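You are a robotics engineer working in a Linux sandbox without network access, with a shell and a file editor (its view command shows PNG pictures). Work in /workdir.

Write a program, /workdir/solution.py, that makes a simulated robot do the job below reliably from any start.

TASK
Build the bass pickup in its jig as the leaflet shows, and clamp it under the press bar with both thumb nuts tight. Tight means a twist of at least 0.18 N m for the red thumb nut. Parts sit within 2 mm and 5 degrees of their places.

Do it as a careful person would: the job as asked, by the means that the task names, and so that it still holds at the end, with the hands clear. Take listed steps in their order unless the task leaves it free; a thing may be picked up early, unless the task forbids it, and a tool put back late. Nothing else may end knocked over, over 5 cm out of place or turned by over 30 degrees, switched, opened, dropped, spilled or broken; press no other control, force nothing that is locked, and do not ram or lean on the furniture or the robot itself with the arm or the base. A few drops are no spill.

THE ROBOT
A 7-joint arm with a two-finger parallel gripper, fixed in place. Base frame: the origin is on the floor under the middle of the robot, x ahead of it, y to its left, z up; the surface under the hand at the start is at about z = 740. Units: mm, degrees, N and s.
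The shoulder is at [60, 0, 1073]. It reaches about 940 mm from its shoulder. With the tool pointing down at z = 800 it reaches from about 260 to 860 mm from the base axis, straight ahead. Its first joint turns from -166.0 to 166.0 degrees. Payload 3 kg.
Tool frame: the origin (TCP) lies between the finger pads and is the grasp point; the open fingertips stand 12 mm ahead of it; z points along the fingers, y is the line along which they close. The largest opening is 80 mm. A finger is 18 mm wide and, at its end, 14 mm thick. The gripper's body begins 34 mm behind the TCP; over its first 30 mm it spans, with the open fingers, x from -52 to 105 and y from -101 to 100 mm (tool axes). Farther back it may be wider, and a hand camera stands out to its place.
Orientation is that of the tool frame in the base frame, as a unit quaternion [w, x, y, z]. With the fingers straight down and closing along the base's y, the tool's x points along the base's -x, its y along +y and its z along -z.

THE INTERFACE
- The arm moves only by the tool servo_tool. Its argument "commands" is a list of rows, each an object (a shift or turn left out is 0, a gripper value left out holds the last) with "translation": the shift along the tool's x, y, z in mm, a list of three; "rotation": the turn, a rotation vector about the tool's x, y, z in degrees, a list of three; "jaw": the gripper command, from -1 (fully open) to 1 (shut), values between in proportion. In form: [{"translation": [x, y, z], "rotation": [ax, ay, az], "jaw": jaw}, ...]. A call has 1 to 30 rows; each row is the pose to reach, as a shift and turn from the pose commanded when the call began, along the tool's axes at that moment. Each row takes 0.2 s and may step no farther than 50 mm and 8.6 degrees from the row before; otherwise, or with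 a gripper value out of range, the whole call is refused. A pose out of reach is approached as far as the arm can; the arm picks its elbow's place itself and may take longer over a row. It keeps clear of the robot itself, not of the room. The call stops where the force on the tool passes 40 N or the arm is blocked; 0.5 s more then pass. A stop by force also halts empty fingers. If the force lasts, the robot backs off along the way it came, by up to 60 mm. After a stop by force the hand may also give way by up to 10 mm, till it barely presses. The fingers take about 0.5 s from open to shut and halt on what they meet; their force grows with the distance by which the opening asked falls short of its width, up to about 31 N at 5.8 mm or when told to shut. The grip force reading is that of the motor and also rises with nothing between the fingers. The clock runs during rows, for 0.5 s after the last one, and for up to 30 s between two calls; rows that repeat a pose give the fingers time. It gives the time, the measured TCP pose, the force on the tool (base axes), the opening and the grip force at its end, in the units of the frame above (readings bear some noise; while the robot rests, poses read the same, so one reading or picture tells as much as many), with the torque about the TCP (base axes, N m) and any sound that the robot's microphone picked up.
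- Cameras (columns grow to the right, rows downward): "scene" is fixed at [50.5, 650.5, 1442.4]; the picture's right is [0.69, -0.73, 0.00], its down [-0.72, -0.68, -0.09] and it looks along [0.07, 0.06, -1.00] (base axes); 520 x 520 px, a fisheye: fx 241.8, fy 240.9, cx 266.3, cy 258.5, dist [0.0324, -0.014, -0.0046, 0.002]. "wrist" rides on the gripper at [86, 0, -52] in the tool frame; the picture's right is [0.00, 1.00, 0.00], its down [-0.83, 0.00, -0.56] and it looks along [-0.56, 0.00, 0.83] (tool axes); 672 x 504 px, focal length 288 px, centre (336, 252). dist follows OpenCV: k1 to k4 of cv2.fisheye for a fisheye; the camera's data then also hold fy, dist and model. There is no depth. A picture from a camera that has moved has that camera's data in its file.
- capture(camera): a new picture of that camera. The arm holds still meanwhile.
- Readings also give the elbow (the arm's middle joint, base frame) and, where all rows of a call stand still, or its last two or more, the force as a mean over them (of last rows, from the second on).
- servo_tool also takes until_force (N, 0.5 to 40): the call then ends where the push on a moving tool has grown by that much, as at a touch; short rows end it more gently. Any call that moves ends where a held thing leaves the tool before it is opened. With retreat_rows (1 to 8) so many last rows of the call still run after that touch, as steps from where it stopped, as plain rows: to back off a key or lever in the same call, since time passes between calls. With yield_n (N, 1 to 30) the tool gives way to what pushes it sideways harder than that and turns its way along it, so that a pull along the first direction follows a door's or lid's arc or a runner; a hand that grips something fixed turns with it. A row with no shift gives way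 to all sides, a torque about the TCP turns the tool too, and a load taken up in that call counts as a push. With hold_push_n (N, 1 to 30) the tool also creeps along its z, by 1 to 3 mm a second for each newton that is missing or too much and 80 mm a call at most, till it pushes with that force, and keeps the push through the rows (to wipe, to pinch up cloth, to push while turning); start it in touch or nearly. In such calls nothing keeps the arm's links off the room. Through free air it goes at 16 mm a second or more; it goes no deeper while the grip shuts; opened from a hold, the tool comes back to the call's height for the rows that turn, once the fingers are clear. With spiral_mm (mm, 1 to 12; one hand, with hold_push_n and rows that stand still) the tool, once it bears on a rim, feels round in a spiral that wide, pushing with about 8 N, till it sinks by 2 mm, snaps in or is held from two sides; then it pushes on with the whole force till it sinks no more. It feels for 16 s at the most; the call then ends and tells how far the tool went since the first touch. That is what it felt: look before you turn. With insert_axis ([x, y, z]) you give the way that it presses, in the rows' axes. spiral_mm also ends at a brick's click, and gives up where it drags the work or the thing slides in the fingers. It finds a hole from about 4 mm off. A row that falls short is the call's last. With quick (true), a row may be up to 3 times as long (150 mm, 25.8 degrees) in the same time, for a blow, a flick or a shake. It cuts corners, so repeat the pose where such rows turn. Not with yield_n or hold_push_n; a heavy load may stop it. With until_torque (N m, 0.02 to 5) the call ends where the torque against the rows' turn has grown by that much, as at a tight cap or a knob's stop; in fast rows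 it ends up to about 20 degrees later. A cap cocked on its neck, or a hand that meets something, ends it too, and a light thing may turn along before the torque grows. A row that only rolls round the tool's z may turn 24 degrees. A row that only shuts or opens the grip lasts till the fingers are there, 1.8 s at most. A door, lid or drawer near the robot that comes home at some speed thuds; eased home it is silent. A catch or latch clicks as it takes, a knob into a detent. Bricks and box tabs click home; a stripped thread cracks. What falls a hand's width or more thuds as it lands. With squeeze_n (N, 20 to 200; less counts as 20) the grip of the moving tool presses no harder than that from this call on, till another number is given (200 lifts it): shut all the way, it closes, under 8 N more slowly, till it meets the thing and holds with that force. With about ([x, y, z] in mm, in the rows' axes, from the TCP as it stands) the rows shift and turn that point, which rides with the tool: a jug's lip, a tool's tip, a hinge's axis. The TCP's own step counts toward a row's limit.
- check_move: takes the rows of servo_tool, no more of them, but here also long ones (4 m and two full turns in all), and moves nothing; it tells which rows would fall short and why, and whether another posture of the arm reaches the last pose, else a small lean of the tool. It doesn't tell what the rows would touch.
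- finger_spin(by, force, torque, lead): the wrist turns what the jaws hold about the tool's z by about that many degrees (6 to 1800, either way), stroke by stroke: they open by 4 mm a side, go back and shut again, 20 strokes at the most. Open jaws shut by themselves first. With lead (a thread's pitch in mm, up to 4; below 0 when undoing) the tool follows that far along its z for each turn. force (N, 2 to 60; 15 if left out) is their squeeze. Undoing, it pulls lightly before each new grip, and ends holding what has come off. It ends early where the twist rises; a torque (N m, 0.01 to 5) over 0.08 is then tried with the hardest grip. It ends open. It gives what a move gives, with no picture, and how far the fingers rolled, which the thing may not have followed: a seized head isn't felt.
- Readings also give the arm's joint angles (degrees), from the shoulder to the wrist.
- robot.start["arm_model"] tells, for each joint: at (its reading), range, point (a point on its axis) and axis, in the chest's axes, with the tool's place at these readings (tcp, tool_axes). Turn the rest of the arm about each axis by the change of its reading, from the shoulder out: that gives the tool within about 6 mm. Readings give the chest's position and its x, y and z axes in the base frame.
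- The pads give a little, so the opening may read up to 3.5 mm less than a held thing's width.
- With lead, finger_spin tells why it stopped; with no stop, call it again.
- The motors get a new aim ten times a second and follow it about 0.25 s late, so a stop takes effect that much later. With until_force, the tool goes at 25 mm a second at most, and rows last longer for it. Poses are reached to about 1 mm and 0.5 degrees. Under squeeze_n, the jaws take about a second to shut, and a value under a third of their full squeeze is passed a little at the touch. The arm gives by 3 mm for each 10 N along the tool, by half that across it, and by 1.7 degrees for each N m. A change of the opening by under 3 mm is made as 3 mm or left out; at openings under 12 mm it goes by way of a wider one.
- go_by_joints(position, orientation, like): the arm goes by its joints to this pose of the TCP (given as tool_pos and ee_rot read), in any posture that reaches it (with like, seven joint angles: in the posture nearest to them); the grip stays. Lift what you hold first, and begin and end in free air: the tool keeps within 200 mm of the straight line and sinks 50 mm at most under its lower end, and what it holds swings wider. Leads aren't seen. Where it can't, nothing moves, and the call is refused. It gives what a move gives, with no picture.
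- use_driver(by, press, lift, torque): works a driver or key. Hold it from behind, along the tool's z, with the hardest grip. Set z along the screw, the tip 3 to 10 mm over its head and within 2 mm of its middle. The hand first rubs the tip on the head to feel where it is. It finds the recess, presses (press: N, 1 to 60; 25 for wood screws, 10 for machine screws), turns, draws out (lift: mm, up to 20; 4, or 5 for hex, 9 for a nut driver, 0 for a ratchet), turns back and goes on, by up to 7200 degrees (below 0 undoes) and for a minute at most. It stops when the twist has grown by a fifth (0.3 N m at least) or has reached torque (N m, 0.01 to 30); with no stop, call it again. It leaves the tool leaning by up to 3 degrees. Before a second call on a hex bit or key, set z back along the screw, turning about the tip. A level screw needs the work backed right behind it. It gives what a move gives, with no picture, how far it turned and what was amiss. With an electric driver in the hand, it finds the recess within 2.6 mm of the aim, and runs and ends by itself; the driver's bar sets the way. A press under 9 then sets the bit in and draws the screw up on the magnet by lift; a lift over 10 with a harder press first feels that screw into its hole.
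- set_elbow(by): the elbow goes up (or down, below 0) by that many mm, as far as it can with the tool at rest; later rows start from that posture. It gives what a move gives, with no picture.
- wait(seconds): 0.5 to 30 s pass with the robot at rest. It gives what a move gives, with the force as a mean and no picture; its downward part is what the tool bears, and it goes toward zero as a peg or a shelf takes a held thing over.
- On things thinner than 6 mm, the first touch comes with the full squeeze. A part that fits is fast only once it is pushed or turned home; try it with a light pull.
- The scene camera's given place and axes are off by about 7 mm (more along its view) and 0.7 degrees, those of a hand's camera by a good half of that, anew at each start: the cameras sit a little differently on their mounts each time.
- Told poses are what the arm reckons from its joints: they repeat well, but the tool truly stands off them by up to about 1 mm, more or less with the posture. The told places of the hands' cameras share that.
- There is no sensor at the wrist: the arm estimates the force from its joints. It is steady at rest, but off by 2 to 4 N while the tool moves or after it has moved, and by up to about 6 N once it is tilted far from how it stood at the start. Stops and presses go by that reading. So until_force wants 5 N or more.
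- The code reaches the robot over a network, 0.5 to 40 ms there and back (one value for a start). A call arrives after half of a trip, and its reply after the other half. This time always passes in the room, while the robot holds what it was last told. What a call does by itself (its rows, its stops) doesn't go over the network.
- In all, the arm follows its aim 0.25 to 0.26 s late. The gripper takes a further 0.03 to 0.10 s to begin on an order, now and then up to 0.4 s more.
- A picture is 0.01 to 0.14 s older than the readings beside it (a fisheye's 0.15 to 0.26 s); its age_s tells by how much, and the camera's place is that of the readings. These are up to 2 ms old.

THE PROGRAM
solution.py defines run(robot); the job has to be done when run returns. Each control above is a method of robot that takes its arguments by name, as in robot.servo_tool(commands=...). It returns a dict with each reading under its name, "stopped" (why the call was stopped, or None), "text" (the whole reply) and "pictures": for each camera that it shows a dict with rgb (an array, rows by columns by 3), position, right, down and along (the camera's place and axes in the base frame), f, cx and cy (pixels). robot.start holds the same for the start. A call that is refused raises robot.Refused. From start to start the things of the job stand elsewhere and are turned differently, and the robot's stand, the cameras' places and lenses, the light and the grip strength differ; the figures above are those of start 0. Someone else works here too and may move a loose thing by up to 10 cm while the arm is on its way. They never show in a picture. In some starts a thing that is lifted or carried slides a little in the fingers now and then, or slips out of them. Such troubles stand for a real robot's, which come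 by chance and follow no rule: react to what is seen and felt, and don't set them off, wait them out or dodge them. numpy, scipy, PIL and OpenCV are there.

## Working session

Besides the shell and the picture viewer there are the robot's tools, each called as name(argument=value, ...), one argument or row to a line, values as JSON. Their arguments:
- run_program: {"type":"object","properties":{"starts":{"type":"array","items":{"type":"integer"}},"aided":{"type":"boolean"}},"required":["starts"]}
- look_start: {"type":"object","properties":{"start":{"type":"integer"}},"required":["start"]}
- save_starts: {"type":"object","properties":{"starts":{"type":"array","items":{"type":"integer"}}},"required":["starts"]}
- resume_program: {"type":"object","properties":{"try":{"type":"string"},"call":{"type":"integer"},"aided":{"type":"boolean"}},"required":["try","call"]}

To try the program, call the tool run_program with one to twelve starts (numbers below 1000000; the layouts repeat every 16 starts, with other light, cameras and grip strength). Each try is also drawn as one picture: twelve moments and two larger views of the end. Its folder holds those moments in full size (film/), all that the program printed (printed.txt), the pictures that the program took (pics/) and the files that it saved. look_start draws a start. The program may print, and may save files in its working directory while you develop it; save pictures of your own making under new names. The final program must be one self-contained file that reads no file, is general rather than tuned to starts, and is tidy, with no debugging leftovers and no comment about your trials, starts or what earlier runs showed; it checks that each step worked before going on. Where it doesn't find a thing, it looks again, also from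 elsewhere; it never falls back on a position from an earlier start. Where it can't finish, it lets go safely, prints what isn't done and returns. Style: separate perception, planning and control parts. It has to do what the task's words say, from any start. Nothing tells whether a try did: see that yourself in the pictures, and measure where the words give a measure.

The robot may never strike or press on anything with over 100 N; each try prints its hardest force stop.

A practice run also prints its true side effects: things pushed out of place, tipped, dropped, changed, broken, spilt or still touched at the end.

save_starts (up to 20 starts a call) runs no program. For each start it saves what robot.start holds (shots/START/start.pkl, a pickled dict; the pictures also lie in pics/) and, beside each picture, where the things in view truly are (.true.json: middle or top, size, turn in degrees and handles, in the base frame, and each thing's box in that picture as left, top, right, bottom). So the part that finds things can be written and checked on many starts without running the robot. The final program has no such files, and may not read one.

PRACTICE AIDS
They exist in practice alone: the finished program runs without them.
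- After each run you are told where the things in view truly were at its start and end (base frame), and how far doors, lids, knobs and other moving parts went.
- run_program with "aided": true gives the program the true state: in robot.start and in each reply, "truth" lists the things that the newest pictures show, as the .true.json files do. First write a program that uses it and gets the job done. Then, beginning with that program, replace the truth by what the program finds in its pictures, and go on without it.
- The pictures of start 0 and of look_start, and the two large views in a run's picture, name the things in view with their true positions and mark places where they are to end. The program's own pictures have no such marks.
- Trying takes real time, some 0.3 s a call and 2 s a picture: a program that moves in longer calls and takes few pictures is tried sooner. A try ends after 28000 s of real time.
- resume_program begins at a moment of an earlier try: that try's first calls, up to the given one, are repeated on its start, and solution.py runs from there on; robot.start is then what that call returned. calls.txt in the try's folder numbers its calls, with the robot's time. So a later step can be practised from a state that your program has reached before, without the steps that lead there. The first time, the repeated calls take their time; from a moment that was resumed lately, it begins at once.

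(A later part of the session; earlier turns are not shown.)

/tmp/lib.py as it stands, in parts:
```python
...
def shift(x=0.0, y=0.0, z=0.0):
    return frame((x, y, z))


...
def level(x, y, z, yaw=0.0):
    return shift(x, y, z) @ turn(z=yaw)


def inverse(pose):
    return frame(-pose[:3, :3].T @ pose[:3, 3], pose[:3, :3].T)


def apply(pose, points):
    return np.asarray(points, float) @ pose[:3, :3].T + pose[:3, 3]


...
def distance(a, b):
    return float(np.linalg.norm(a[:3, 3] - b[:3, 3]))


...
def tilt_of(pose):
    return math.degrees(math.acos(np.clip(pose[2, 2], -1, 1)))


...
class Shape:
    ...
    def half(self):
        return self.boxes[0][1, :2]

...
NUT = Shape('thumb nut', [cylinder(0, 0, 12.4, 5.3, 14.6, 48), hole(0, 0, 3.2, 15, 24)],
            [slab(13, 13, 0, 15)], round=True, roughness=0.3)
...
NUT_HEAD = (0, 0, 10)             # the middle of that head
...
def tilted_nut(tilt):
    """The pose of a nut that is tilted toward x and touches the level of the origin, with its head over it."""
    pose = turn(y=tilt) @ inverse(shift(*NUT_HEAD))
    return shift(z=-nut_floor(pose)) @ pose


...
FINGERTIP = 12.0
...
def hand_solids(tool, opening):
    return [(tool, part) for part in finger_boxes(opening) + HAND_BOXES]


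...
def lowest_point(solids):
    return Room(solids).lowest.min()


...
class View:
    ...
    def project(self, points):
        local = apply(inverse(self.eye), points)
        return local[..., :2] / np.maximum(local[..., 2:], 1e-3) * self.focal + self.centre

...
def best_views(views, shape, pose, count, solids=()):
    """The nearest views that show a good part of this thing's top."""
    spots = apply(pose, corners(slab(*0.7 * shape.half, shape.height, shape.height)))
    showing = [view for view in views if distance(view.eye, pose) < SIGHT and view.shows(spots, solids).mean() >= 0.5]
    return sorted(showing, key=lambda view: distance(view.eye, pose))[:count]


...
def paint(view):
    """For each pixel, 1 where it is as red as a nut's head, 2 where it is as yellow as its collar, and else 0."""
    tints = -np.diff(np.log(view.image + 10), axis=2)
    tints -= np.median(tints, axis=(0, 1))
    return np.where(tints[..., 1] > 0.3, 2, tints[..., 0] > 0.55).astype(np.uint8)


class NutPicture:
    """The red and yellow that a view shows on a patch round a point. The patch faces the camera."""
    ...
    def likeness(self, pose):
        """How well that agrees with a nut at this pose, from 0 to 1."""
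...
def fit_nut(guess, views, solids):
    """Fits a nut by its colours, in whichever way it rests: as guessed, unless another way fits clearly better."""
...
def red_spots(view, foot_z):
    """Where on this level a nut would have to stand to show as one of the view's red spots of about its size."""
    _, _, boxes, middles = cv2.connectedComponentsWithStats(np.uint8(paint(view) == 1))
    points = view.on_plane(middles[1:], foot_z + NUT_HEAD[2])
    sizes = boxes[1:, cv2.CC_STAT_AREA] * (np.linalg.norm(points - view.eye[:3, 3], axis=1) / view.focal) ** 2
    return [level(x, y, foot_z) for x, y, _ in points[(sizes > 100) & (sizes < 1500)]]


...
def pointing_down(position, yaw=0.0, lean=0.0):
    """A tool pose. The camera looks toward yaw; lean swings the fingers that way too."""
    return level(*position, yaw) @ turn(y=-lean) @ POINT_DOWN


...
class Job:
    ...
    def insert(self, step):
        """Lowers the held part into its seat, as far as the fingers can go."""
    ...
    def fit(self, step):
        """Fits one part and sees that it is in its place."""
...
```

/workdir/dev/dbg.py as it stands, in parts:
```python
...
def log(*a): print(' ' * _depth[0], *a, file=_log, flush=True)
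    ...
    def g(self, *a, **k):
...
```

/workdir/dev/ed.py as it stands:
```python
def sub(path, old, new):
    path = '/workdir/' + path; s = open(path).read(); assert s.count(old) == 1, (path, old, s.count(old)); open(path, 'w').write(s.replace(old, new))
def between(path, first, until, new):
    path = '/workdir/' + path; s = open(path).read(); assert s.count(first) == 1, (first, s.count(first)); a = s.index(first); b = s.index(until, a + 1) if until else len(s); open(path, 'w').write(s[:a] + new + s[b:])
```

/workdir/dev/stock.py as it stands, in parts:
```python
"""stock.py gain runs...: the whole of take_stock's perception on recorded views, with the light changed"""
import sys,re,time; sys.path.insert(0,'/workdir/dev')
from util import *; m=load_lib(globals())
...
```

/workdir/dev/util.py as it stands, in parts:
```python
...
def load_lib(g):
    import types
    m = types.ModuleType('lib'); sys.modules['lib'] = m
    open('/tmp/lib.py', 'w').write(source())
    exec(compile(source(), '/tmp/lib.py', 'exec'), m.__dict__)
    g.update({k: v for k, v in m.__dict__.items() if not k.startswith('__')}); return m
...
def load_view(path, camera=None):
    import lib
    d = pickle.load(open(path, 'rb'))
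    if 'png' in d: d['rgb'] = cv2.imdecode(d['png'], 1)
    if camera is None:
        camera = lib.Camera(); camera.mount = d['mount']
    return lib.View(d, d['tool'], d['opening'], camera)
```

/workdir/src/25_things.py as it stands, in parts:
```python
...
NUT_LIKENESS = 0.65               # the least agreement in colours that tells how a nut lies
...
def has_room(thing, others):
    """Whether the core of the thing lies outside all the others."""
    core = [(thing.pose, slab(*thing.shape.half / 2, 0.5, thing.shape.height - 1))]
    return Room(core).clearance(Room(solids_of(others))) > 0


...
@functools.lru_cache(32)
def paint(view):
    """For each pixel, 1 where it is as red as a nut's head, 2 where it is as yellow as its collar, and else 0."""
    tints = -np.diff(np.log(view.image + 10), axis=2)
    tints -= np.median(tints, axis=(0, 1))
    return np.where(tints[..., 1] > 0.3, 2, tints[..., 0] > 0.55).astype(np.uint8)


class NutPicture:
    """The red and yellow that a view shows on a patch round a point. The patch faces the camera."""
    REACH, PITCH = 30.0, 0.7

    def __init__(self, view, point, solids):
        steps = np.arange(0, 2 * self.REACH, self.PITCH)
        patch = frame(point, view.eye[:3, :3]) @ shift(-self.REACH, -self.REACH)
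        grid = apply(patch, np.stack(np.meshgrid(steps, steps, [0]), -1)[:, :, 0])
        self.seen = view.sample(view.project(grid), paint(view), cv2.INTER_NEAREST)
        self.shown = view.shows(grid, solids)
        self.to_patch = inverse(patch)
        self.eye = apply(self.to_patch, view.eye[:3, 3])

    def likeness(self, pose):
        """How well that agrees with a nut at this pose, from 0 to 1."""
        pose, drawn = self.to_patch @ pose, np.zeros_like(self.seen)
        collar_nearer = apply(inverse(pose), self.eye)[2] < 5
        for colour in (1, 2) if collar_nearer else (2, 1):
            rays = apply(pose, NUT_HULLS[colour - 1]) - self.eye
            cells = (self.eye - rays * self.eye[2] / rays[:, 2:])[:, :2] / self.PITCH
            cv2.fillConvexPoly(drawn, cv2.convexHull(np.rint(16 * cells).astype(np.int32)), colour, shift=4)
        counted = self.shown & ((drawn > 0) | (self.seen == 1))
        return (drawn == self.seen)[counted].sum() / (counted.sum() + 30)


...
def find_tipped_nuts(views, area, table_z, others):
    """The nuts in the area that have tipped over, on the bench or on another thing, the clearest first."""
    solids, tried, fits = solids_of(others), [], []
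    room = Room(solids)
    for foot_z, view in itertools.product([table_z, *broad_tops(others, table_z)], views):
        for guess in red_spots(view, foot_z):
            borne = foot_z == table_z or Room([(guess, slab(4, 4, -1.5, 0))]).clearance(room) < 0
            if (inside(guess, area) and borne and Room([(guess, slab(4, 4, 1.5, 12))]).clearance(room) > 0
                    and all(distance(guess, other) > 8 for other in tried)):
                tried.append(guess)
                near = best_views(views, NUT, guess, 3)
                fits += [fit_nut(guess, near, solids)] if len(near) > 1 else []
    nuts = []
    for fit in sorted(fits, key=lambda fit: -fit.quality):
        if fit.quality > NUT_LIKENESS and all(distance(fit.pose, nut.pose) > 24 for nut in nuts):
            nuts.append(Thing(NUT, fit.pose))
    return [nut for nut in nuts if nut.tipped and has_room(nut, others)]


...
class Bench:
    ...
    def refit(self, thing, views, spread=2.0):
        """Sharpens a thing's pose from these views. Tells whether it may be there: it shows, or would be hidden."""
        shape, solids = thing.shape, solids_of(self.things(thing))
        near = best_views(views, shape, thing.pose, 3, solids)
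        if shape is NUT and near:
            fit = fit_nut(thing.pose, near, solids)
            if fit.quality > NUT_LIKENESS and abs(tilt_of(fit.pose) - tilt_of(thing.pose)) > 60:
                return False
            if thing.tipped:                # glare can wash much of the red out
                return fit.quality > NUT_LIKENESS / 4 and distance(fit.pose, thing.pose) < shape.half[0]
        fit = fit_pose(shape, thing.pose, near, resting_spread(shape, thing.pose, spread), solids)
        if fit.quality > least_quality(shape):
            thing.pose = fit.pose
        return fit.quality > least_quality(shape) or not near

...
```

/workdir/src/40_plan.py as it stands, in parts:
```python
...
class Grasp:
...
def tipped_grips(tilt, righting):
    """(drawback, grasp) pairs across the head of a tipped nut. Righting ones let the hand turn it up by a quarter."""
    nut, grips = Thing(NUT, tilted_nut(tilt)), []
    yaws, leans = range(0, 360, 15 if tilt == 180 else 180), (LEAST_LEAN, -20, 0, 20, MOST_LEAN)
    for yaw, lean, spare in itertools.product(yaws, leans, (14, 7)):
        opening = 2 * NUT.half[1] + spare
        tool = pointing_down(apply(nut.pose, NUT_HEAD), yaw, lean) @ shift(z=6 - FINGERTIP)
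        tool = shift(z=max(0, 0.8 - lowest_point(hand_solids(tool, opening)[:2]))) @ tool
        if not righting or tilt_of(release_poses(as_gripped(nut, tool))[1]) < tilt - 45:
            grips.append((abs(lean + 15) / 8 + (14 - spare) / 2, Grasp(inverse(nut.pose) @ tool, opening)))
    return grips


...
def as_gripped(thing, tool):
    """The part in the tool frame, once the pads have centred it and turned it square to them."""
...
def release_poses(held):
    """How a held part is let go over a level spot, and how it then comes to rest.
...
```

run_program(
  starts=[170,163,168,165,167],
  aided=true,
)

```text
start 170: the program ran to its end; ended at 459 s after 272 calls; force stops 0; side effects: none; picture: runs/048_start170/film.png
truly, at the start (base frame, mm): brass baseplate middle [714.0, 425.0, 746.0], turned -30.0 degrees; wound coil middle [697.0, 304.0, 747.0], turned -174.0 degrees; wound coil middle [732.0, 233.0, 747.0], turned -38.0 degrees; rod magnet middle [741.0, -103.0, 749.0], turned 27.0 degrees; rod magnet middle [633.0, -244.0, 749.0], turned 23.0 degrees; rod magnet middle [559.0, 138.0, 749.0], turned -42.0 degrees; rod magnet middle [674.0, -44.0, 749.0], turned 55.0 degrees; rod magnet middle [472.0, 178.0, 749.0], turned -48.0 degrees; rod magnet middle [544.0, 24.0, 749.0], turned 139.0 degrees; rod magnet middle [406.0, -103.0, 749.0], turned 67.0 degrees; pickup cover shell middle [570.0, 434.0, 748.0], turned -143.0 degrees; press bar middle [810.0, -241.0, 746.0], turned -9.0 degrees; red thumb nut middle [446.0, -282.0, 747.0], turned 177.0 degrees; red thumb nut middle [750.0, 10.0, 747.0], turned -13.0 degrees; plate rest middle [585.0, 300.0, 745.0], turned -90.0 degrees; magnet holder middle [610.0, -125.0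, 748.0], turned -90.0 degrees
truly, at the end (base frame, mm): brass baseplate middle [714.0, 425.0, 746.0], turned -30.0 degrees; wound coil middle [697.0, 304.0, 747.0], turned -174.0 degrees; wound coil middle [732.0, 233.0, 747.0], turned -38.0 degrees; rod magnet middle [741.0, -103.0, 749.0], turned 27.0 degrees; rod magnet middle [633.0, -244.0, 749.0], turned 23.0 degrees; rod magnet middle [559.0, 138.0, 749.0], turned -42.0 degrees; rod magnet middle [830.0, -164.0, 749.0], turned 77.0 degrees; rod magnet middle [472.0, 178.0, 749.0], turned -48.0 degrees; rod magnet middle [544.0, 24.0, 749.0], turned 139.0 degrees; rod magnet middle [406.0, -103.0, 749.0], turned 67.0 degrees; press bar middle [810.0, -241.0, 746.0], turned -9.0 degrees; red thumb nut middle [611.0, -85.0, 764.0], turned 28.0 degrees; red thumb nut middle [560.0, -240.0, 747.0], turned 180.0 degrees; magnet holder middle [610.0, -125.0, 748.0], turned -90.0 degrees
  took thumb nut believed tilt 0 [750.  10.] lean 0 True
fetched; truth [(0, [750.0, 10.0, 776.0])]
dropped [(0, [713.0, 3.0, 747.0])]
Trying again: practice drop.
  took thumb nut believed tilt 0 [713.   3.] lean 0 True
fetched; truth [(0, [712.0, 3.0, 777.0])]
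dropped []
Trying again: practice drop.
  took thumb nut believed tilt 0 [ 446. -282.] lean 0 True
fetched; truth []
dropped []
Trying again: practice drop.
  took thumb nut believed tilt 180 [716.  10.] lean 20 True
  took thumb nut believed tilt 180 [ 680. -140.] lean 31 True
  took thumb nut believed tilt 90 [ 566. -291.] lean 31 True
  took thumb nut believed tilt 0 [ 563. -282.] lean 0 True
fetched; truth [(0, [563.0, -282.0, 776.0])]
dropped [(0, [558.0, -240.0, 747.0])]
Trying again: practice drop.
  took thumb nut believed tilt 0 [ 563. -183.] lean 0 True
fetched; truth [(135, [558.0, -184.0, 783.0])]
dropped [(180, [611.0, -85.0, 764.0])]
Trying again: practice drop.
  took thumb nut believed tilt 0 [ 558. -240.] lean 0 True
fetched; truth [(0, [557.0, -241.0, 776.0])]
real time 457 s, 261 calls, 82 pictures

start 163: the program ran to its end; ended at 603 s after 340 calls; force stops 0; side effects: bp nut0 on the floor; picture: runs/048_start163/film.png
truly, at the start (base frame, mm): brass baseplate middle [457.0, 257.0, 746.0], turned -97.0 degrees; wound coil middle [712.0, 493.0, 747.0], turned -90.0 degrees; wound coil middle [444.0, 512.0, 747.0], turned -110.0 degrees; rod magnet middle [905.0, 88.0, 749.0], turned -153.0 degrees; rod magnet middle [751.0, 394.0, 749.0], turned 77.0 degrees; rod magnet middle [724.0, 292.0, 749.0], turned 79.0 degrees; rod magnet middle [492.0, 175.0, 749.0], turned -50.0 degrees; rod magnet middle [599.0, 189.0, 749.0], turned -31.0 degrees; rod magnet middle [788.0, 42.0, 749.0], turned -4.0 degrees; rod magnet middle [773.0, 281.0, 749.0], turned 111.0 degrees; rod magnet middle [592.0, 417.0, 749.0], turned 165.0 degrees; pickup cover shell middle [567.0, 636.0, 748.0], turned 155.0 degrees; press bar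 middle [718.0, 65.0, 746.0], turned -104.0 degrees; red thumb nut middle [648.0, -89.0, 747.0], turned 119.0 degrees; red thumb nut middle [475.0, 77.0, 747.0], turned 46.0 degrees; magnet holder middle [610.0, 75.0, 748.0], turned -90.0 degrees
truly, at the end (base frame, mm): brass baseplate middle [457.0, 257.0, 746.0], turned -97.0 degrees; wound coil middle [712.0, 493.0, 747.0], turned -90.0 degrees; wound coil middle [444.0, 512.0, 747.0], turned -110.0 degrees; rod magnet middle [592.0, 417.0, 749.0], turned 165.0 degrees; pickup cover shell middle [567.0, 636.0, 748.0], turned 155.0 degrees; red thumb nut middle [461.0, 400.0, 747.0], turned 46.0 degrees; plate rest middle [585.0, 500.0, 745.0], turned -90.0 degrees; pickup leaflet middle [910.0, 372.0, 873.0], turned -88.0 degrees
  took thumb nut believed tilt 0 [475.  77.] lean 0 True
fetched; truth [(0, [475.0, 77.0, 776.0])]
dropped [(180, [474.0, 143.0, 747.0])]
Trying again: practice drop.
  took thumb nut believed tilt 180 [473. 143.] lean 31 True
  took thumb nut believed tilt 90 [468. 348.] lean 31 True
  took thumb nut believed tilt 0 [479. 341.] lean 0 True
fetched; truth [(0, [479.0, 340.0, 777.0])]
dropped []
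Trying again: practice drop.
  took thumb nut believed tilt 0 [647. -89.] lean 0 True
fetched; truth [(0, [648.0, -90.0, 776.0])]
dropped [(37, [607.0, -126.0, 750.0])]
Trying again: practice drop.
  took thumb nut believed tilt 2 [ 605. -125.] lean 2 True
  took thumb nut believed tilt 0 [639. -81.] lean 0 True
fetched; truth [(0, [639.0, -81.0, 777.0])]
dropped []
Trying again: practice drop.
  took thumb nut believed tilt 90 [315. 443.] lean 20 True
  took thumb nut believed tilt 90 [445. 430.] lean 31 True
  took thumb nut believed tilt 0 [443. 420.] lean 0 True
fetched; truth [(0, [443.0, 419.0, 777.0])]
dropped [(0, [453.0, 395.0, 747.0])]
Trying again: practice drop.
  took thumb nut believed tilt 0 [452. 395.] lean 0 True
fetched; truth [(0, [453.0, 395.0, 776.0])]
real time 598 s, 329 calls, 108 pictures

start 168: the program ran to its end; ended at 544 s after 304 calls; force stops 0; side effects: none; picture: runs/048_start168/film.png
truly, at the start (base frame, mm): brass baseplate middle [492.0, 286.0, 746.0], turned 14.0 degrees; wound coil middle [744.0, 399.0, 747.0], turned 98.0 degrees; wound coil middle [512.0, 464.0, 747.0], turned 152.0 degrees; rod magnet middle [526.0, 135.0, 749.0], turned 28.0 degrees; rod magnet middle [723.0, 251.0, 749.0], turned 98.0 degrees; rod magnet middle [517.0, -49.0, 749.0], turned 178.0 degrees; rod magnet middle [678.0, -34.0, 749.0], turned 158.0 degrees; rod magnet middle [603.0, -16.0, 749.0], turned -65.0 degrees; rod magnet middle [498.0, 370.0, 749.0], turned -165.0 degrees; rod magnet middle [511.0, 19.0, 749.0], turned 110.0 degrees; rod magnet middle [725.0, 189.0, 749.0], turned 41.0 degrees; pickup cover shell middle [466.0, 564.0, 748.0], turned 31.0 degrees; press bar middle [790.0, -79.0,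 746.0], turned 87.0 degrees; red thumb nut middle [584.0, 235.0, 747.0], turned 124.0 degrees; red thumb nut middle [475.0, 113.0, 747.0], turned -9.0 degrees; magnet holder middle [610.0, 125.0, 748.0], turned -90.0 degrees
truly, at the end (base frame, mm): 
  took thumb nut believed tilt 0 [584. 235.] lean 0 True
fetched; truth [(0, [583.0, 236.0, 776.0])]
dropped [(0, [576.0, 250.0, 747.0])]
Trying again: practice drop.
  took thumb nut believed tilt 0 [576. 251.] lean 0 True
fetched; truth [(0, [576.0, 251.0, 777.0])]
dropped [(90, [578.0, 256.0, 753.0])]
Trying again: practice drop.
  took thumb nut believed tilt 0 [475. 113.] lean 0 True
fetched; truth [(0, [475.0, 113.0, 776.0])]
dropped []
Trying again: practice drop.
  took thumb nut believed tilt 90 [585. 254.] lean 31 True
  took thumb nut believed tilt 180 [512. 217.] lean 31 True
  took thumb nut believed tilt 0 [457. 383.] lean 0 True
fetched; truth [(0, [457.0, 382.0, 776.0])]
dropped []
Trying again: practice drop.
  took thumb nut believed tilt 90 [726.  31.] lean 31 True
  took thumb nut believed tilt 0 [722.  24.] lean 0 True
fetched; truth []
dropped [(180, [699.0, 9.0, 747.0])]
Trying again: practice drop.
  took thumb nut believed tilt 180 [698.  10.] lean 31 True
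  took thumb nut believed tilt 90 [727.  10.] lean 31 True
  took thumb nut believed tilt 0 [722.  22.] lean 0 True
fetched; truth []
real time 522 s, 293 calls, 94 pictures

start 165: the program ran to its end; ended at 930 s after 515 calls; force stops 0; side effects: none; picture: runs/048_start165/film.png
truly, at the start (base frame, mm): brass baseplate middle [437.0, 684.0, 746.0], turned -18.0 degrees; wound coil middle [437.0, 379.0, 747.0], turned -41.0 degrees; wound coil middle [333.0, 480.0, 747.0], turned -16.0 degrees; rod magnet middle [540.0, 572.0, 749.0], turned -74.0 degrees; rod magnet middle [686.0, 488.0, 749.0], turned -16.0 degrees; rod magnet middle [717.0, 522.0, 749.0], turned 19.0 degrees; rod magnet middle [521.0, 426.0, 749.0], turned -37.0 degrees; rod magnet middle [589.0, 580.0, 749.0], turned -3.0 degrees; rod magnet middle [819.0, 78.0, 749.0], turned -24.0 degrees; rod magnet middle [736.0, 406.0, 749.0], turned 18.0 degrees; pickup cover shell middle [233.0, 692.0, 748.0], turned -162.0 degrees; press bar middle [493.0, 210.0, 746.0], turned 145.0 degrees; red thumb nut middle [867.0, 216.0, 747.0], turned -125.0 degrees; red thumb nut middle [788.0, 316.0, 747.0], turned -32.0 degrees; plate rest middle [414.0, 555.0, 745.0], turned -45.0 degrees
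truly, at the end (base frame, mm): brass baseplate middle [437.0, 684.0, 746.0], turned -18.0 degrees; wound coil middle [437.0, 379.0, 747.0], turned -41.0 degrees; wound coil middle [333.0, 480.0, 747.0], turned -16.0 degrees; rod magnet middle [540.0, 572.0, 749.0], turned -74.0 degrees; rod magnet middle [686.0, 488.0, 749.0], turned -16.0 degrees; rod magnet middle [717.0, 522.0, 749.0], turned 19.0 degrees; rod magnet middle [521.0, 426.0, 749.0], turned -37.0 degrees; rod magnet middle [589.0, 580.0, 749.0], turned -3.0 degrees; rod magnet middle [819.0, 78.0, 749.0], turned -24.0 degrees; rod magnet middle [736.0, 406.0, 749.0], turned 18.0 degrees; pickup cover shell middle [233.0, 692.0, 748.0], turned -162.0 degrees; press bar middle [493.0, 210.0, 746.0], turned 145.0 degrees; red thumb nut middle [867.0, 216.0, 747.0], turned -125.0 degrees; red thumb nut middle [500.0, 300.0, 747.0], turned 71.0 degrees; magnet holder middle [732.0, 272.0, 748.0], turned -45.0 degrees; plate rest middle [414.0, 555.0, 745.0], turned -45.0 degrees
  took thumb nut believed tilt 0 [788. 316.] lean 0 True
fetched; truth [(0, [788.0, 316.0, 776.0])]
dropped [(180, [827.0, 286.0, 747.0])]
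Trying again: practice drop.
  took thumb nut believed tilt 180 [827. 287.] lean 31 True
  took thumb nut believed tilt 90 [615. 252.] lean 31 True
  took thumb nut believed tilt 0 [598. 262.] lean 0 True
fetched; truth [(0, [597.0, 262.0, 776.0])]
dropped [(180, [671.0, 306.0, 764.0])]
Trying again: practice drop.
Trying again: the thumb nut no longer lies as it did.
Trying again: the thumb nut no longer lies as it did.
Trying again: the thumb nut no longer lies as it did.
  took thumb nut believed tilt 180 [670. 306.] lean 20 True
Trying again: the thumb nut no longer lies as it did.
  took thumb nut believed tilt 180 [563. 241.] lean 49 True
  took thumb nut believed tilt 90 [604. 249.] lean 49 True
  took thumb nut believed tilt 0 [602. 258.] lean 0 True
fetched; truth [(0, [602.0, 257.0, 776.0])]
dropped []
Trying again: practice drop.
Trying again: the thumb nut no longer lies as it did.
  took thumb nut believed tilt 180 [571. 375.] lean 31 True
  took thumb nut believed tilt 90 [512. 318.] lean 31 True
  took thumb nut believed tilt 0 [504. 319.] lean 0 True
fetched; truth [(0, [503.0, 318.0, 777.0])]
dropped []
Trying again: practice drop.
Trying again: the thumb nut no longer lies as it did.
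  took thumb nut believed tilt 180 [540. 278.] lean 49 True
  took thumb nut believed tilt 90 [507. 301.] lean 49 True
  took thumb nut believed tilt 0 [517. 300.] lean 0 True
fetched; truth [(0, [517.0, 300.0, 776.0])]
dropped []
Trying again: practice drop.
  took thumb nut believed tilt 180 [489. 292.] lean 49 True
  took thumb nut believed tilt 90 [488. 298.] lean 31 True
  took thumb nut believed tilt 0 [502. 302.] lean 0 True
fetched; truth [(0, [501.0, 301.0, 776.0])]
real time 821 s, 504 calls, 160 pictures

start 167: the program ran to its end; ended at 565 s after 329 calls; force stops 0; side effects: none; picture: runs/048_start167/film.png
truly, at the start (base frame, mm): brass baseplate middle [71.0, 747.0, 746.0], turned 139.0 degrees; wound coil middle [547.0, 649.0, 747.0], turned 94.0 degrees; wound coil middle [351.0, 507.0, 747.0], turned 88.0 degrees; rod magnet middle [340.0, 680.0, 749.0], turned -163.0 degrees; rod magnet middle [629.0, 592.0, 749.0], turned -20.0 degrees; rod magnet middle [491.0, 389.0, 749.0], turned 176.0 degrees; rod magnet middle [651.0, 328.0, 749.0], turned -164.0 degrees; rod magnet middle [619.0, 632.0, 749.0], turned 24.0 degrees; rod magnet middle [429.0, 429.0, 749.0], turned -168.0 degrees; rod magnet middle [467.0, 404.0, 749.0], turned 64.0 degrees; rod magnet middle [650.0, 271.0, 749.0], turned 158.0 degrees; pickup cover shell middle [199.0, 657.0, 748.0], turned 122.0 degrees; press bar middle [718.0, 490.0, 746.0], turned -50.0 degrees; red thumb nut middle [541.0, 296.0, 747.0], turned -13.0 degrees; red thumb nut middle [748.0, 333.0, 747.0], turned 89.0 degrees
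truly, at the end (base frame, mm): brass baseplate middle [71.0, 747.0, 746.0], turned 139.0 degrees; wound coil middle [547.0, 649.0, 747.0], turned 94.0 degrees; wound coil middle [351.0, 507.0, 747.0], turned 88.0 degrees; rod magnet middle [340.0, 680.0, 749.0], turned -163.0 degrees; pickup cover shell middle [199.0, 657.0, 748.0], turned 122.0 degrees; press bar middle [718.0, 490.0, 746.0], turned -50.0 degrees; red thumb nut middle [300.0, 519.0, 747.0], turned -122.0 degrees; plate rest middle [272.0, 697.0, 745.0], turned -45.0 degrees; magnet holder middle [590.0, 414.0, 748.0], turned -45.0 degrees; pickup leaflet middle [642.0, 796.0, 873.0], turned -47.0 degrees
  took thumb nut believed tilt 0 [541. 297.] lean 0 True
fetched; truth [(0, [541.0, 296.0, 777.0])]
dropped [(38, [532.0, 427.0, 767.0])]
Trying again: practice drop.
  took thumb nut believed tilt 4 [533. 423.] lean 3 True
fetched; truth [(38, [532.0, 428.0, 797.0])]
dropped [(180, [543.0, 487.0, 747.0])]
Trying again: practice drop.
  took thumb nut believed tilt 0 [748. 333.] lean 0 True
fetched; truth [(0, [748.0, 333.0, 777.0])]
dropped [(0, [682.0, 413.0, 747.0])]
Trying again: practice drop.
Trying again: the thumb nut no longer lies as it did.
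  took thumb nut believed tilt 0 [682. 413.] lean 0 True
fetched; truth [(0, [682.0, 413.0, 776.0])]
dropped [(0, [678.0, 416.0, 747.0])]
Trying again: practice drop.
Trying again: the thumb nut no longer lies as it did.
  took thumb nut believed tilt 0 [678. 416.] lean 0 True
fetched; truth [(0, [678.0, 416.0, 777.0])]
dropped []
Trying again: practice drop.
Trying again: the thumb nut no longer lies as it did.
  took thumb nut believed tilt 180 [715. 405.] lean 31 True
Trying again: the thumb nut no longer lies as it did.
Trying again: the thumb nut no longer lies as it did.
  took thumb nut believed tilt 90 [289. 526.] lean 31 True
  took thumb nut believed tilt 0 [297. 523.] lean 0 True
fetched; truth [(0, [297.0, 522.0, 777.0])]
real time 522 s, 318 calls, 104 pictures
```

```bash
cd /workdir; for r in 165 167; do echo == $r; grep -n "update\|STRAY\|take(thumb\|Setback\|fit refit\|look_around\|search_bench" runs/048_start$r/log.txt | sed 's/  */ /g' | cut -c1-210 | sed -n 4,200p | grep -B7 "no longer" | head -70; done
```

```text
== 165
53: take(thumb nut@[597.3 262.3 739.8]/y0/t0, G[-0. -0. 16.5] y90 t0 o40) #121
54: fit refit v45 thumb nut q0.84 s1.00 [ 0.2 0.4 0.1 0. 0. -0. ]
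57: fit refit v46 thumb nut q0.81 s1.00 [ 0.1 -0.4 0.1 0. 0. -0. ]
63: look_around([614.4 354. 803.9]) #136
64: update [48, 51] new: [] gone: []
66: STRAY thumb nut [48, 49, 50, 51] thumb nut@[670.8 305.5 751.6]/y-0/t2 1s
67: take(thumb nut@[670.8 305.5 751.6]/y-0/t2, G[-0. -0. 22.] y45 t0 o40) #145
68: !! Setback('the thumb nut no longer lies as it did')
70: look_around([669.4 306.7 786.9]) #149
71: update [53, 56] new: [] gone: []
73: STRAY thumb nut [53, 54, 55, 56] thumb nut@[670.2 305.4 752.2]/y-0/t5 1s
74: take(thumb nut@[670.2 305.4 752.2]/y-0/t5, G[-0. -0. 22.] y45 t0 o40) #157
75: !! Setback('the thumb nut no longer lies as it did')
77: look_around([670.2 307.5 789. ]) #161
78: update [58, 61] new: [] gone: []
80: STRAY thumb nut [58, 59, 60, 61] thumb nut@[670.9 305.6 752.3]/y0/t4 1s
81: take(thumb nut@[670.9 305.6 752.3]/y0/t4, G[-0. -0. 22.] y45 t0 o40) #169
82: !! Setback('the thumb nut no longer lies as it did')
86: look_around([669.9 306.9 788.8]) #174
87: update [63, 66] new: ['thumb nut@[670.3 306.1 772.8]/y180/t180'] gone: []
91: take(thumb nut@[670.3 306.1 772.8]/y180/t180, G[ 1.8 1. -0.4] y30 t160 o40) #183
99: look_around([620. 300. 739.9]) #194
100: update [69, 72] new: [] gone: []
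102: take(thumb nut@[621.3 300.2 754.7]/y180/t180, G[ 3.1 0. -0.9] y180 t149 o40) #203
103: !! Setback('the thumb nut no longer lies as it did')
--
135: update [86, 89] new: [] gone: []
139: take(thumb nut@[601.8 257.7 739.8]/y0/t0, G[-0. -0. 16.5] y90 t0 o40) #263
140: fit refit v90 thumb nut q0.80 s1.00 [-0.1 0.4 0.1 0. -0. -0. ]
143: fit refit v91 thumb nut q0.75 s1.00 [-0.1 -0. 0.1 0. -0. -0. ]
147: look_around([645.6 332.8 804.7]) #277
148: update [93, 96] new: ['thumb nut@[571.3 375.4 739.9]/y0/t0'] gone: []
152: take(thumb nut@[571.3 375.4 739.9]/y0/t0, G[-0. -0. 16.5] y60 t0 o40) #286
153: !! Setback('the thumb nut no longer lies as it did')
--
183: update [110, 113] new: [] gone: []
187: take(thumb nut@[503.2 318.7 739.8]/y0/t0, G[ 0. -0. 16.5] y105 t0 o40) #344
188: fit refit v114 thumb nut q0.83 s1.00 [ 0.3 0.3 0.1 0. -0. -0. ]
191: fit refit v115 thumb nut q0.76 s1.00 [-0. 0.1 0.1 0. 0. -0. ]
197: look_around([568.2 374.4 823.7]) #360
198: update [117, 120] new: ['thumb nut@[540.1 279. 740. ]/y0/t0'] gone: []
200: take(thumb nut@[540.1 279. 740. ]/y0/t0, G[ 0. -0. 16.5] y105 t0 o40) #368
201: !! Setback('the thumb nut no longer lies as it did')
== 167
40: update [37, 40] new: ['thumb nut@[543.3 487.5 754.7]/y180/t180'] gone: []
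42: take(thumb nut@[748.4 333.2 739.9]/y0/t0, G[-0. -0. 16.5] y90 t0 o40) #108
43: fit refit v41 thumb nut q0.86 s1.00 [ 0.1 -0.1 -0. 0. -0. -0. ]
46: fit refit v42 thumb nut q0.82 s1.00 [-0.2 0.2 -0. 0. -0. 0. ]
52: look_around([657.1 435.1 801.3]) #126
53: update [44, 47] new: ['thumb nut@[682.7 413.2 739.7]/y0/t0', 'thumb nut@[543.2 487.7 739.9]/y0/t0'] gone: ['thumb nut@[543.3 487.5 754.7]/y180/t180']
57: take(thumb nut@[543.2 487.7 739.9]/y0/t0, G[ 0. -0. 16.5] y135 t0 o40) #136
58: !! Setback('the thumb nut no longer lies as it did')
--
61: update [49, 52] new: ['thumb nut@[543.2 487.4 754.7]/y180/t180'] gone: []
63: take(thumb nut@[682.1 413.5 739.9]/y0/t0, G[-0. -0. 16.5] y45 t0 o40) #148
64: fit refit v53 thumb nut q0.82 s1.00 [ 0.3 -0.7 0. 0. -0. -0. ]
67: fit refit v54 thumb nut q0.78 s0.88 [-0.3 -0.1 0. 0. -0. -0. ]
73: look_around([644.7 450.3 810.8]) #165
74: update [56, 59] new: ['thumb nut@[678.4 416.3 739.8]/y0/t0', 'thumb nut@[543.2 487.8 739.9]/y0/t0'] gone: ['thumb nut@[543.2 487.4 754.7]/y180/t180']
78: take(thumb nut@[543.2 487.8 739.9]/y0/t0, G[ 0. -0. 16.5] y135 t0 o40) #175
79: !! Setback('the thumb nut no longer lies as it did')
--
82: update [61, 64] new: ['thumb nut@[543.6 487.9 754.7]/y180/t180'] gone: []
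84: take(thumb nut@[678.4 416.7 739.9]/y0/t0, G[-0. -0. 16.5] y45 t0 o40) #187
85: fit refit v65 thumb nut q0.81 s1.00 [-0.1 -0.4 0. 0. -0. -0. ]
88: fit refit v66 thumb nut q0.78 s0.88 [-0.2 -0.4 0.1 0. -0. -0. ]
94: look_around([639.8 448.6 800.1]) #204
95: update [68, 71] new: ['thumb nut@[715. 404.8 754.7]/y180/t180', 'thumb nut@[543.3 487.5 739.9]/y0/t0'] gone: ['thumb nut@[543.6 487.9 754.7]/y180/t180']
99: take(thumb nut@[543.3 487.5 739.9]/y0/t0, G[ 0. -0. 16.5] y135 t0 o40) #214
100: !! Setback('the thumb nut no longer lies as it did')
102: look_around([543.3 487.6 779.1]) #218
103: update [73, 76] new: ['thumb nut@[543.3 488.1 754.7]/y180/t180'] gone: []
105: take(thumb nut@[715. 404.8 754.7]/y180/t180, G[ 0.8 -3. -0.9] y105 t149 o40) #226
116: look_around([300. 520. 739.9]) #239
117: update [79, 82] new: [] gone: []
119: take(thumb nut@[289.3 525.8 752.6]/y-28/t90, G[-5.1 -0. 13.1] y180 t59 o40) #248
122: !! Setback('the thumb nut no longer lies as it did')
124: look_around([301.1 519.6 757.4]) #256
125: update [85, 88] new: ['thumb nut@[289.1 525.6 752.6]/y-30/t90'] gone: []
127: take(thumb nut@[289.1 525.6 752.6]/y-30/t90, G[-5.1 -0. 13.1] y180 t59 o40) #264
130: !! Setback('the thumb nut no longer lies as it did')
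```

```bash
cd /workdir && cat > dev/t47.py <<'EOF'
import sys, time, re, os; sys.path.insert(0,'dev')
from util import *; m=load_lib(globals()); np.set_printoptions(precision=2, suppress=True, linewidth=200)
cases=[(165,48,(670.5,306,757)),(165,53,(670.5,306,757)),(165,93,(571.3,375.4,740)),(165,117,(540,279,740)),(167,44,(543.3,487.6,740)),(167,68,(543.3,487.6,740))]
tiles=[]
for st,k,p in cases:
    vs=[load_view(f'runs/048_start{st}/v_{j:03d}.pkl') for j in range(k,k+4)]; g=level(*p); near=best_views(vs,NUT,g,4)
    spots=[(round(distance(s,g),1)) for v in vs for s in red_spots(v,p[2]) if distance(s,g)<25]
    pics=[NutPicture(v,apply(g,NUT_HEAD),[]) for v in near]
    print(st,k,'spots',spots,'up',np.array([x.likeness(g) for x in pics]),'down',np.array([x.likeness(g@tilted_nut(180)) for x in pics]),'fit',[(round(tilt_of(f.pose)),round(f.quality,2)) for f in [fit_nut(g,near[:3],[])]])
    row=[]
    for v in vs:
        c=v.project(apply(g,NUT_HEAD)).astype(int); c=np.clip(c,32,[672-32,504-32]); s=np.s_[c[1]-32:c[1]+32,c[0]-32:c[0]+32]
        row+= [v.image[s].astype(np.uint8), np.array([[0,0,0],[255,0,0],[255,255,0]],np.uint8)[paint(v)[s]]]
    tiles.append(np.hstack(row))
cv2.imwrite('view/a.png',cv2.resize(np.vstack(tiles),None,fx=2.6,fy=2.6,interpolation=cv2.INTER_NEAREST)[...,::-1])
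EOF
python3 dev/t47.py
```

```text
165 48 spots [8.6, 7.0, 4.0] up [0.12 0.49 0.43 0.38] down [0.17 0.65 0.78 0.77] fit [(180, np.float64(0.53))]
165 53 spots [4.8, 5.8, 3.5, 3.9] up [0.47 0.42 0.48 0.45] down [0.78 0.78 0.83 0.81] fit [(180, np.float64(0.8))]
165 93 spots [3.2, 3.3, 7.1, 6.4] up [0.29 0.49 0.45 0.44] down [0.45 0.7  0.78 0.79] fit [(180, np.float64(0.65))]
165 117 spots [6.6, 5.4, 3.1, 7.2] up [0.2  0.51 0.44 0.42] down [0.25 0.79 0.78 0.75] fit [(180, np.float64(0.62))]
167 44 spots [1.4, 6.3] up [0.27 0.32 0.21] down [0.37 0.57 0.45] fit [(180, np.float64(0.48))]
167 68 spots [1.4, 1.7, 5.7] up [0.15 0.25 0.37 0.23] down [0.21 0.34 0.55 0.43] fit [(180, np.float64(0.37))]
```

View /workdir/view/a.png

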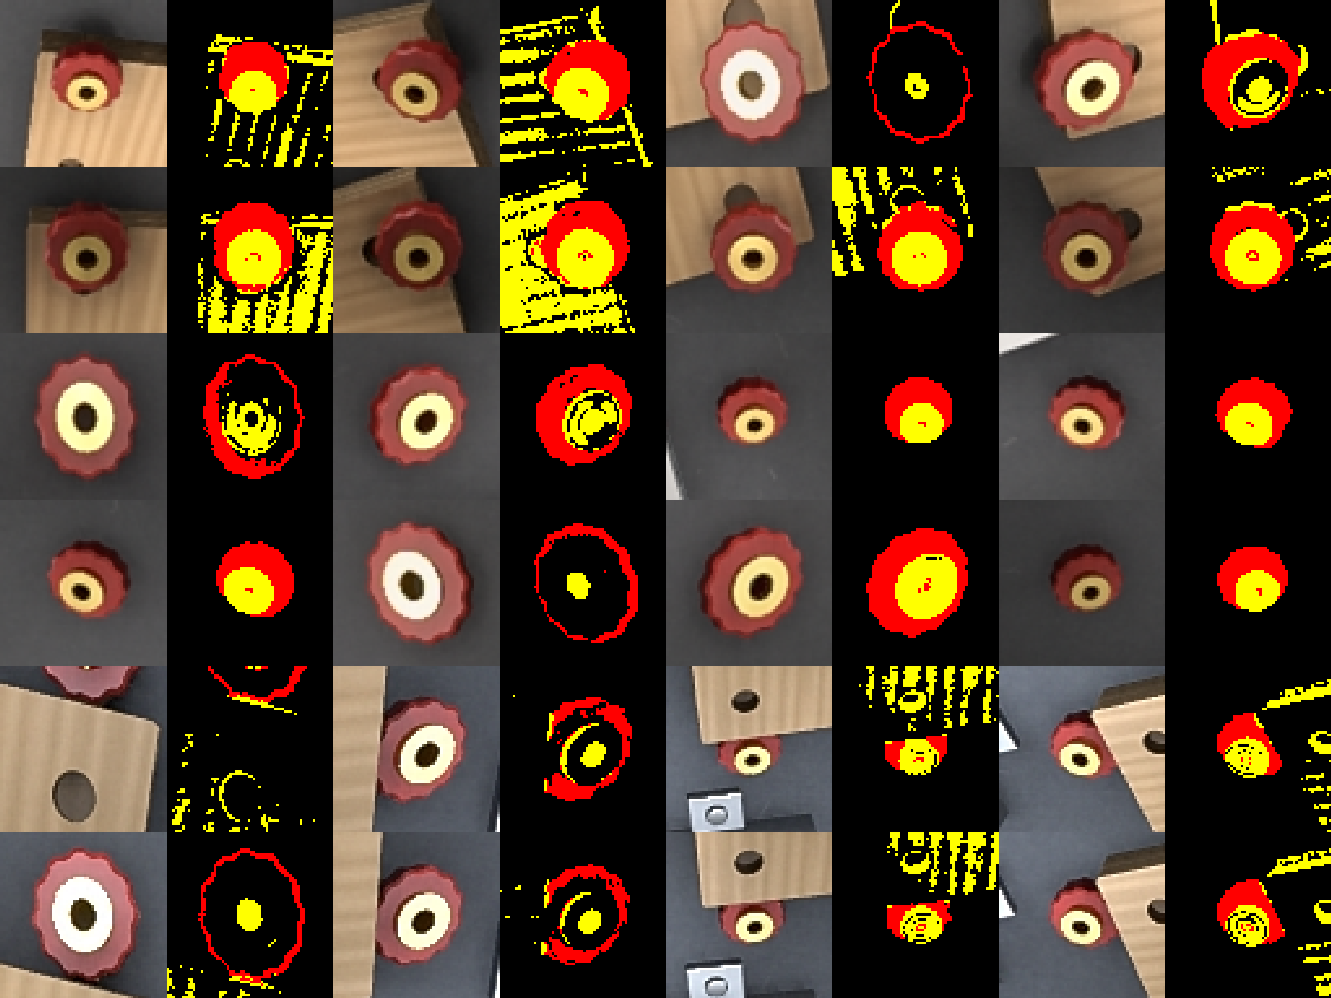

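```bash
cd /workdir && cat > /tmp/e8.py <<'EOF'
import sys; sys.path.insert(0,'/workdir/dev')
from ed import *
between('src/25_things.py', 'def paint(view):', 'class NutPicture', '''def paint(view):
    """For each pixel, 1 where it is as red as a nut's head, 2 where it is as yellow as its collar, and else 0.

    Glare turns the head pink and the collar white.
    """
    tints = -np.diff(np.log(view.image + 10), axis=2)
    redness, yellowness = np.moveaxis(tints - np.median(tints, axis=(0, 1)), 2, 0)
    red = redness > 0.22 + np.clip(2.5 * yellowness, 0, 0.33)
    return np.where((yellowness > 0.3) | (view.image[..., 1] > 225), 2, red).astype(np.uint8)


''')
sub('src/25_things.py', '''if nut.tipped and has_room(nut, others)]''', '''if nut.tipped]''')
sub('src/25_things.py', '''            if thing.tipped:                # glare can wash much of the red out
                return fit.quality > NUT_LIKENESS / 4 and''', '''            if thing.tipped:
                return fit.quality > NUT_LIKENESS / 4 and''')
sub('src/40_plan.py', '''    for yaw, lean, spare in itertools.product(yaws, leans, (14, 7)):
        opening = 2 * NUT.half[1] + spare
        tool = pointing_down(apply(nut.pose, NUT_HEAD), yaw, lean) @ shift(z=6 - FINGERTIP)
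        tool = shift(z=max(0, 0.8 - lowest_point(hand_solids(tool, opening)[:2]))) @ tool
        if not righting or tilt_of(release_poses(as_gripped(nut, tool))[1]) < tilt - 45:
            grips.append((abs(lean + 15) / 8 + (14 - spare) / 2, Grasp(inverse(nut.pose) @ tool, opening)))
''', '''    for yaw, lean, height, spare in itertools.product(yaws, leans, (0.8, 3.2), (14, 7)):
        opening = 2 * NUT.half[1] + spare
        tool = pointing_down(apply(nut.pose, NUT_HEAD), yaw, lean) @ shift(z=6 - FINGERTIP)
        tool = shift(z=max(0, height - lowest_point(hand_solids(tool, opening)[:2]))) @ tool
        if not righting or tilt_of(release_poses(as_gripped(nut, tool))[1]) < tilt - 45:
            grips.append((abs(lean + 15) / 8 + height + (14 - spare) / 2, Grasp(inverse(nut.pose) @ tool, opening)))
''')
EOF
python3 /tmp/e8.py && awk 'length>120{print FILENAME": "FNR}' src/*.py; python3 dev/t47.py; (timeout 500 python3 dev/t45.py runs/022_* runs/024_start11* > /tmp/a.txt 2>&1 &) ; timeout 500 python3 dev/t45.py runs/027_* runs/029_* | cut -c1-130; sleep 5; cut -c1-130 /tmp/a.txt
```

```text
165 48 spots [8.6, 7.2, 0.7, 4.2] up [0.44 0.5  0.42 0.38] down [0.72 0.8  0.79 0.77] fit [(180, np.float64(0.77))]
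165 53 spots [5.1, 5.8, 2.5, 3.4] up [0.5  0.42 0.53 0.45] down [0.82 0.78 0.83 0.82] fit [(180, np.float64(0.81))]
165 93 spots [0.6, 2.9, 6.4, 5.8] up [0.55 0.54 0.47 0.47] down [0.8  0.83 0.82 0.8 ] fit [(180, np.float64(0.83))]
165 117 spots [6.0, 1.7, 2.6, 6.8] up [0.54 0.56 0.46 0.44] down [0.76 0.81 0.83 0.77] fit [(180, np.float64(0.83))]
167 44 spots [8.6, 1.9, 5.6] up [0.45 0.35 0.24] down [0.72 0.62 0.47] fit [(180, np.float64(0.63))]
167 68 spots [1.0, 2.4, 5.0] up [0.55 0.47 0.4  0.28] down [0.82 0.76 0.61 0.5 ] fit [(180, np.float64(0.75))]
027_start122  5s real ['3:0.87/0.69', '3:0.89/0.64', '3:0.87/0.69'] fake 34 0.24
027_start123  6s real ['3:0.89/0.65', '3:0.89/0.73', '3:0.89/0.65'] fake 35 0.19
027_start124  4s real ['3:0.90/0.74', '3:0.90/0.82', '3:0.90/0.81'] fake 27 0.2
027_start125  5s real ['3:0.89/0.64', '3:0.90/0.61'] fake 28 0.47
027_start126  2s real ['3:0.89/0.66', '3:0.89/0.68'] fake 10 0.27
027_start127  5s real ['3:0.87/0.67', '3:0.89/0.61', '3:0.90/0.68'] fake 32 0.57
027_start128  4s real ['3:0.87/0.62', '3:0.90/0.71'] fake 24 0.21
027_start129  5s real ['3:0.90/0.77', '3:0.88/0.73', '3:0.90/0.76'] fake 31 0.2
027_start130  3s real ['3:0.89/0.64', '3:0.86/0.61'] fake 22 0.21
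027_start131  3s real ['3:0.91/0.76', '3:0.87/0.63'] fake 19 0.32
027_start132  2s real ['3:0.88/0.75', '3:0.88/0.75', '3:0.85/0.65', '3:0.86/0.65'] fake 10 0.27
027_start133  2s real ['3:0.87/0.67', '3:0.88/0.68', '3:0.88/0.68'] fake 8 0.46
029_start123  6s real ['3:0.90/0.65', '3:0.89/0.73', '3:0.90/0.65', '3:0.90/0.65'] fake 35 0.2
029_start134  2s real ['3:0.88/0.60', '3:0.89/0.66'] fake 15 0.25
029_start135  1s real ['3:0.87/0.68', '3:0.87/0.65', '3:0.87/0.69'] fake 3 0.26
029_start136  3s real ['3:0.87/0.66', '3:0.90/0.76'] fake 19 0.46
029_start137  3s real ['3:0.90/0.83', '3:0.87/0.61'] fake 21 0.22
029_start138  6s real ['3:0.90/0.65', '3:0.89/0.70', '3:0.89/0.71'] fake 38 0.3
029_start139  5s real ['3:0.91/0.64', '3:0.91/0.76', '3:0.91/0.64', '3:0.92/0.65'] fake 29 0.18
029_start140  5s real ['3:0.91/0.73', '3:0.90/0.80', '3:0.91/0.72'] fake 33 0.21
029_start141  5s real ['3:0.90/0.65', '3:0.91/0.63'] fake 29 0.29
029_start142  2s real ['3:0.89/0.65', '3:0.87/0.68'] fake 10 0.41
029_start143  5s real ['3:0.89/0.68', '3:0.88/0.60', '3:0.88/0.61', '3:0.90/0.67'] fake 33 0.21
029_start144  5s real ['3:0.88/0.64', '3:0.88/0.73', '3:0.62/0.47'] fake 30 0.23
022_start100  2s real ['3:0.88/0.75', '3:0.85/0.65'] fake 12 0.87
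022_start101  2s real ['3:0.89/0.66', '3:0.88/0.68', '3:0.88/0.67'] fake 8 0.26
022_start102  2s real ['3:0.88/0.61', '3:0.89/0.66'] fake 15 0.24
022_start103  1s real ['3:0.89/0.70', '3:0.88/0.66'] fake 4 0.45
022_start104  3s real ['3:0.85/0.75', '3:0.90/0.74', '3:0.83/0.63', '3:0.85/0.75'] fake 19 0.26
022_start105  3s real ['3:0.88/0.83', '3:0.89/0.62', '3:0.90/0.62'] fake 19 0.22
022_start106  9s real ['3:0.85/0.75', '3:0.86/0.58', '3:0.86/0.76', '3:0.86/0.76'] fake 59 0.27
022_start107  5s real ['3:0.90/0.73', '3:0.90/0.76', '3:0.90/0.65'] fake 29 0.27
022_start108  4s real ['3:0.89/0.72', '3:0.88/0.79'] fake 26 0.42
022_start109  4s real ['3:0.87/0.64', '3:0.88/0.63'] fake 29 0.28
022_start110  2s real ['3:0.91/0.66', '3:0.89/0.67'] fake 10 0.4
022_start111  5s real ['3:0.89/0.68', '3:0.89/0.62', '3:0.88/0.64'] fake 33 0.92
024_start112  4s real ['3:0.87/0.62', '3:0.88/0.70', '3:0.87/0.67'] fake 22 0.34
024_start113  5s real ['3:0.88/0.74', '3:0.92/0.75', '3:0.89/0.73', '3:0.91/0.75'] fake 28 0.62
024_start114  4s real ['3:0.91/0.65', '3:0.89/0.62', '3:0.89/0.61'] fake 26 0.4
024_start115  3s real ['3:0.91/0.75', '3:0.86/0.63'] fake 19 0.24
024_start116  2s real ['3:0.89/0.78', '3:0.89/0.78', '3:0.88/0.66'] fake 10 0.3
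024_start117  2s real ['3:0.87/0.67', '3:0.87/0.67'] fake 8 0.86
024_start118  3s real ['3:0.87/0.61', '3:0.88/0.64'] fake 16 0.23
024_start119  1s real ['3:0.89/0.70', '3:0.88/0.67'] fake 3 0.23
```

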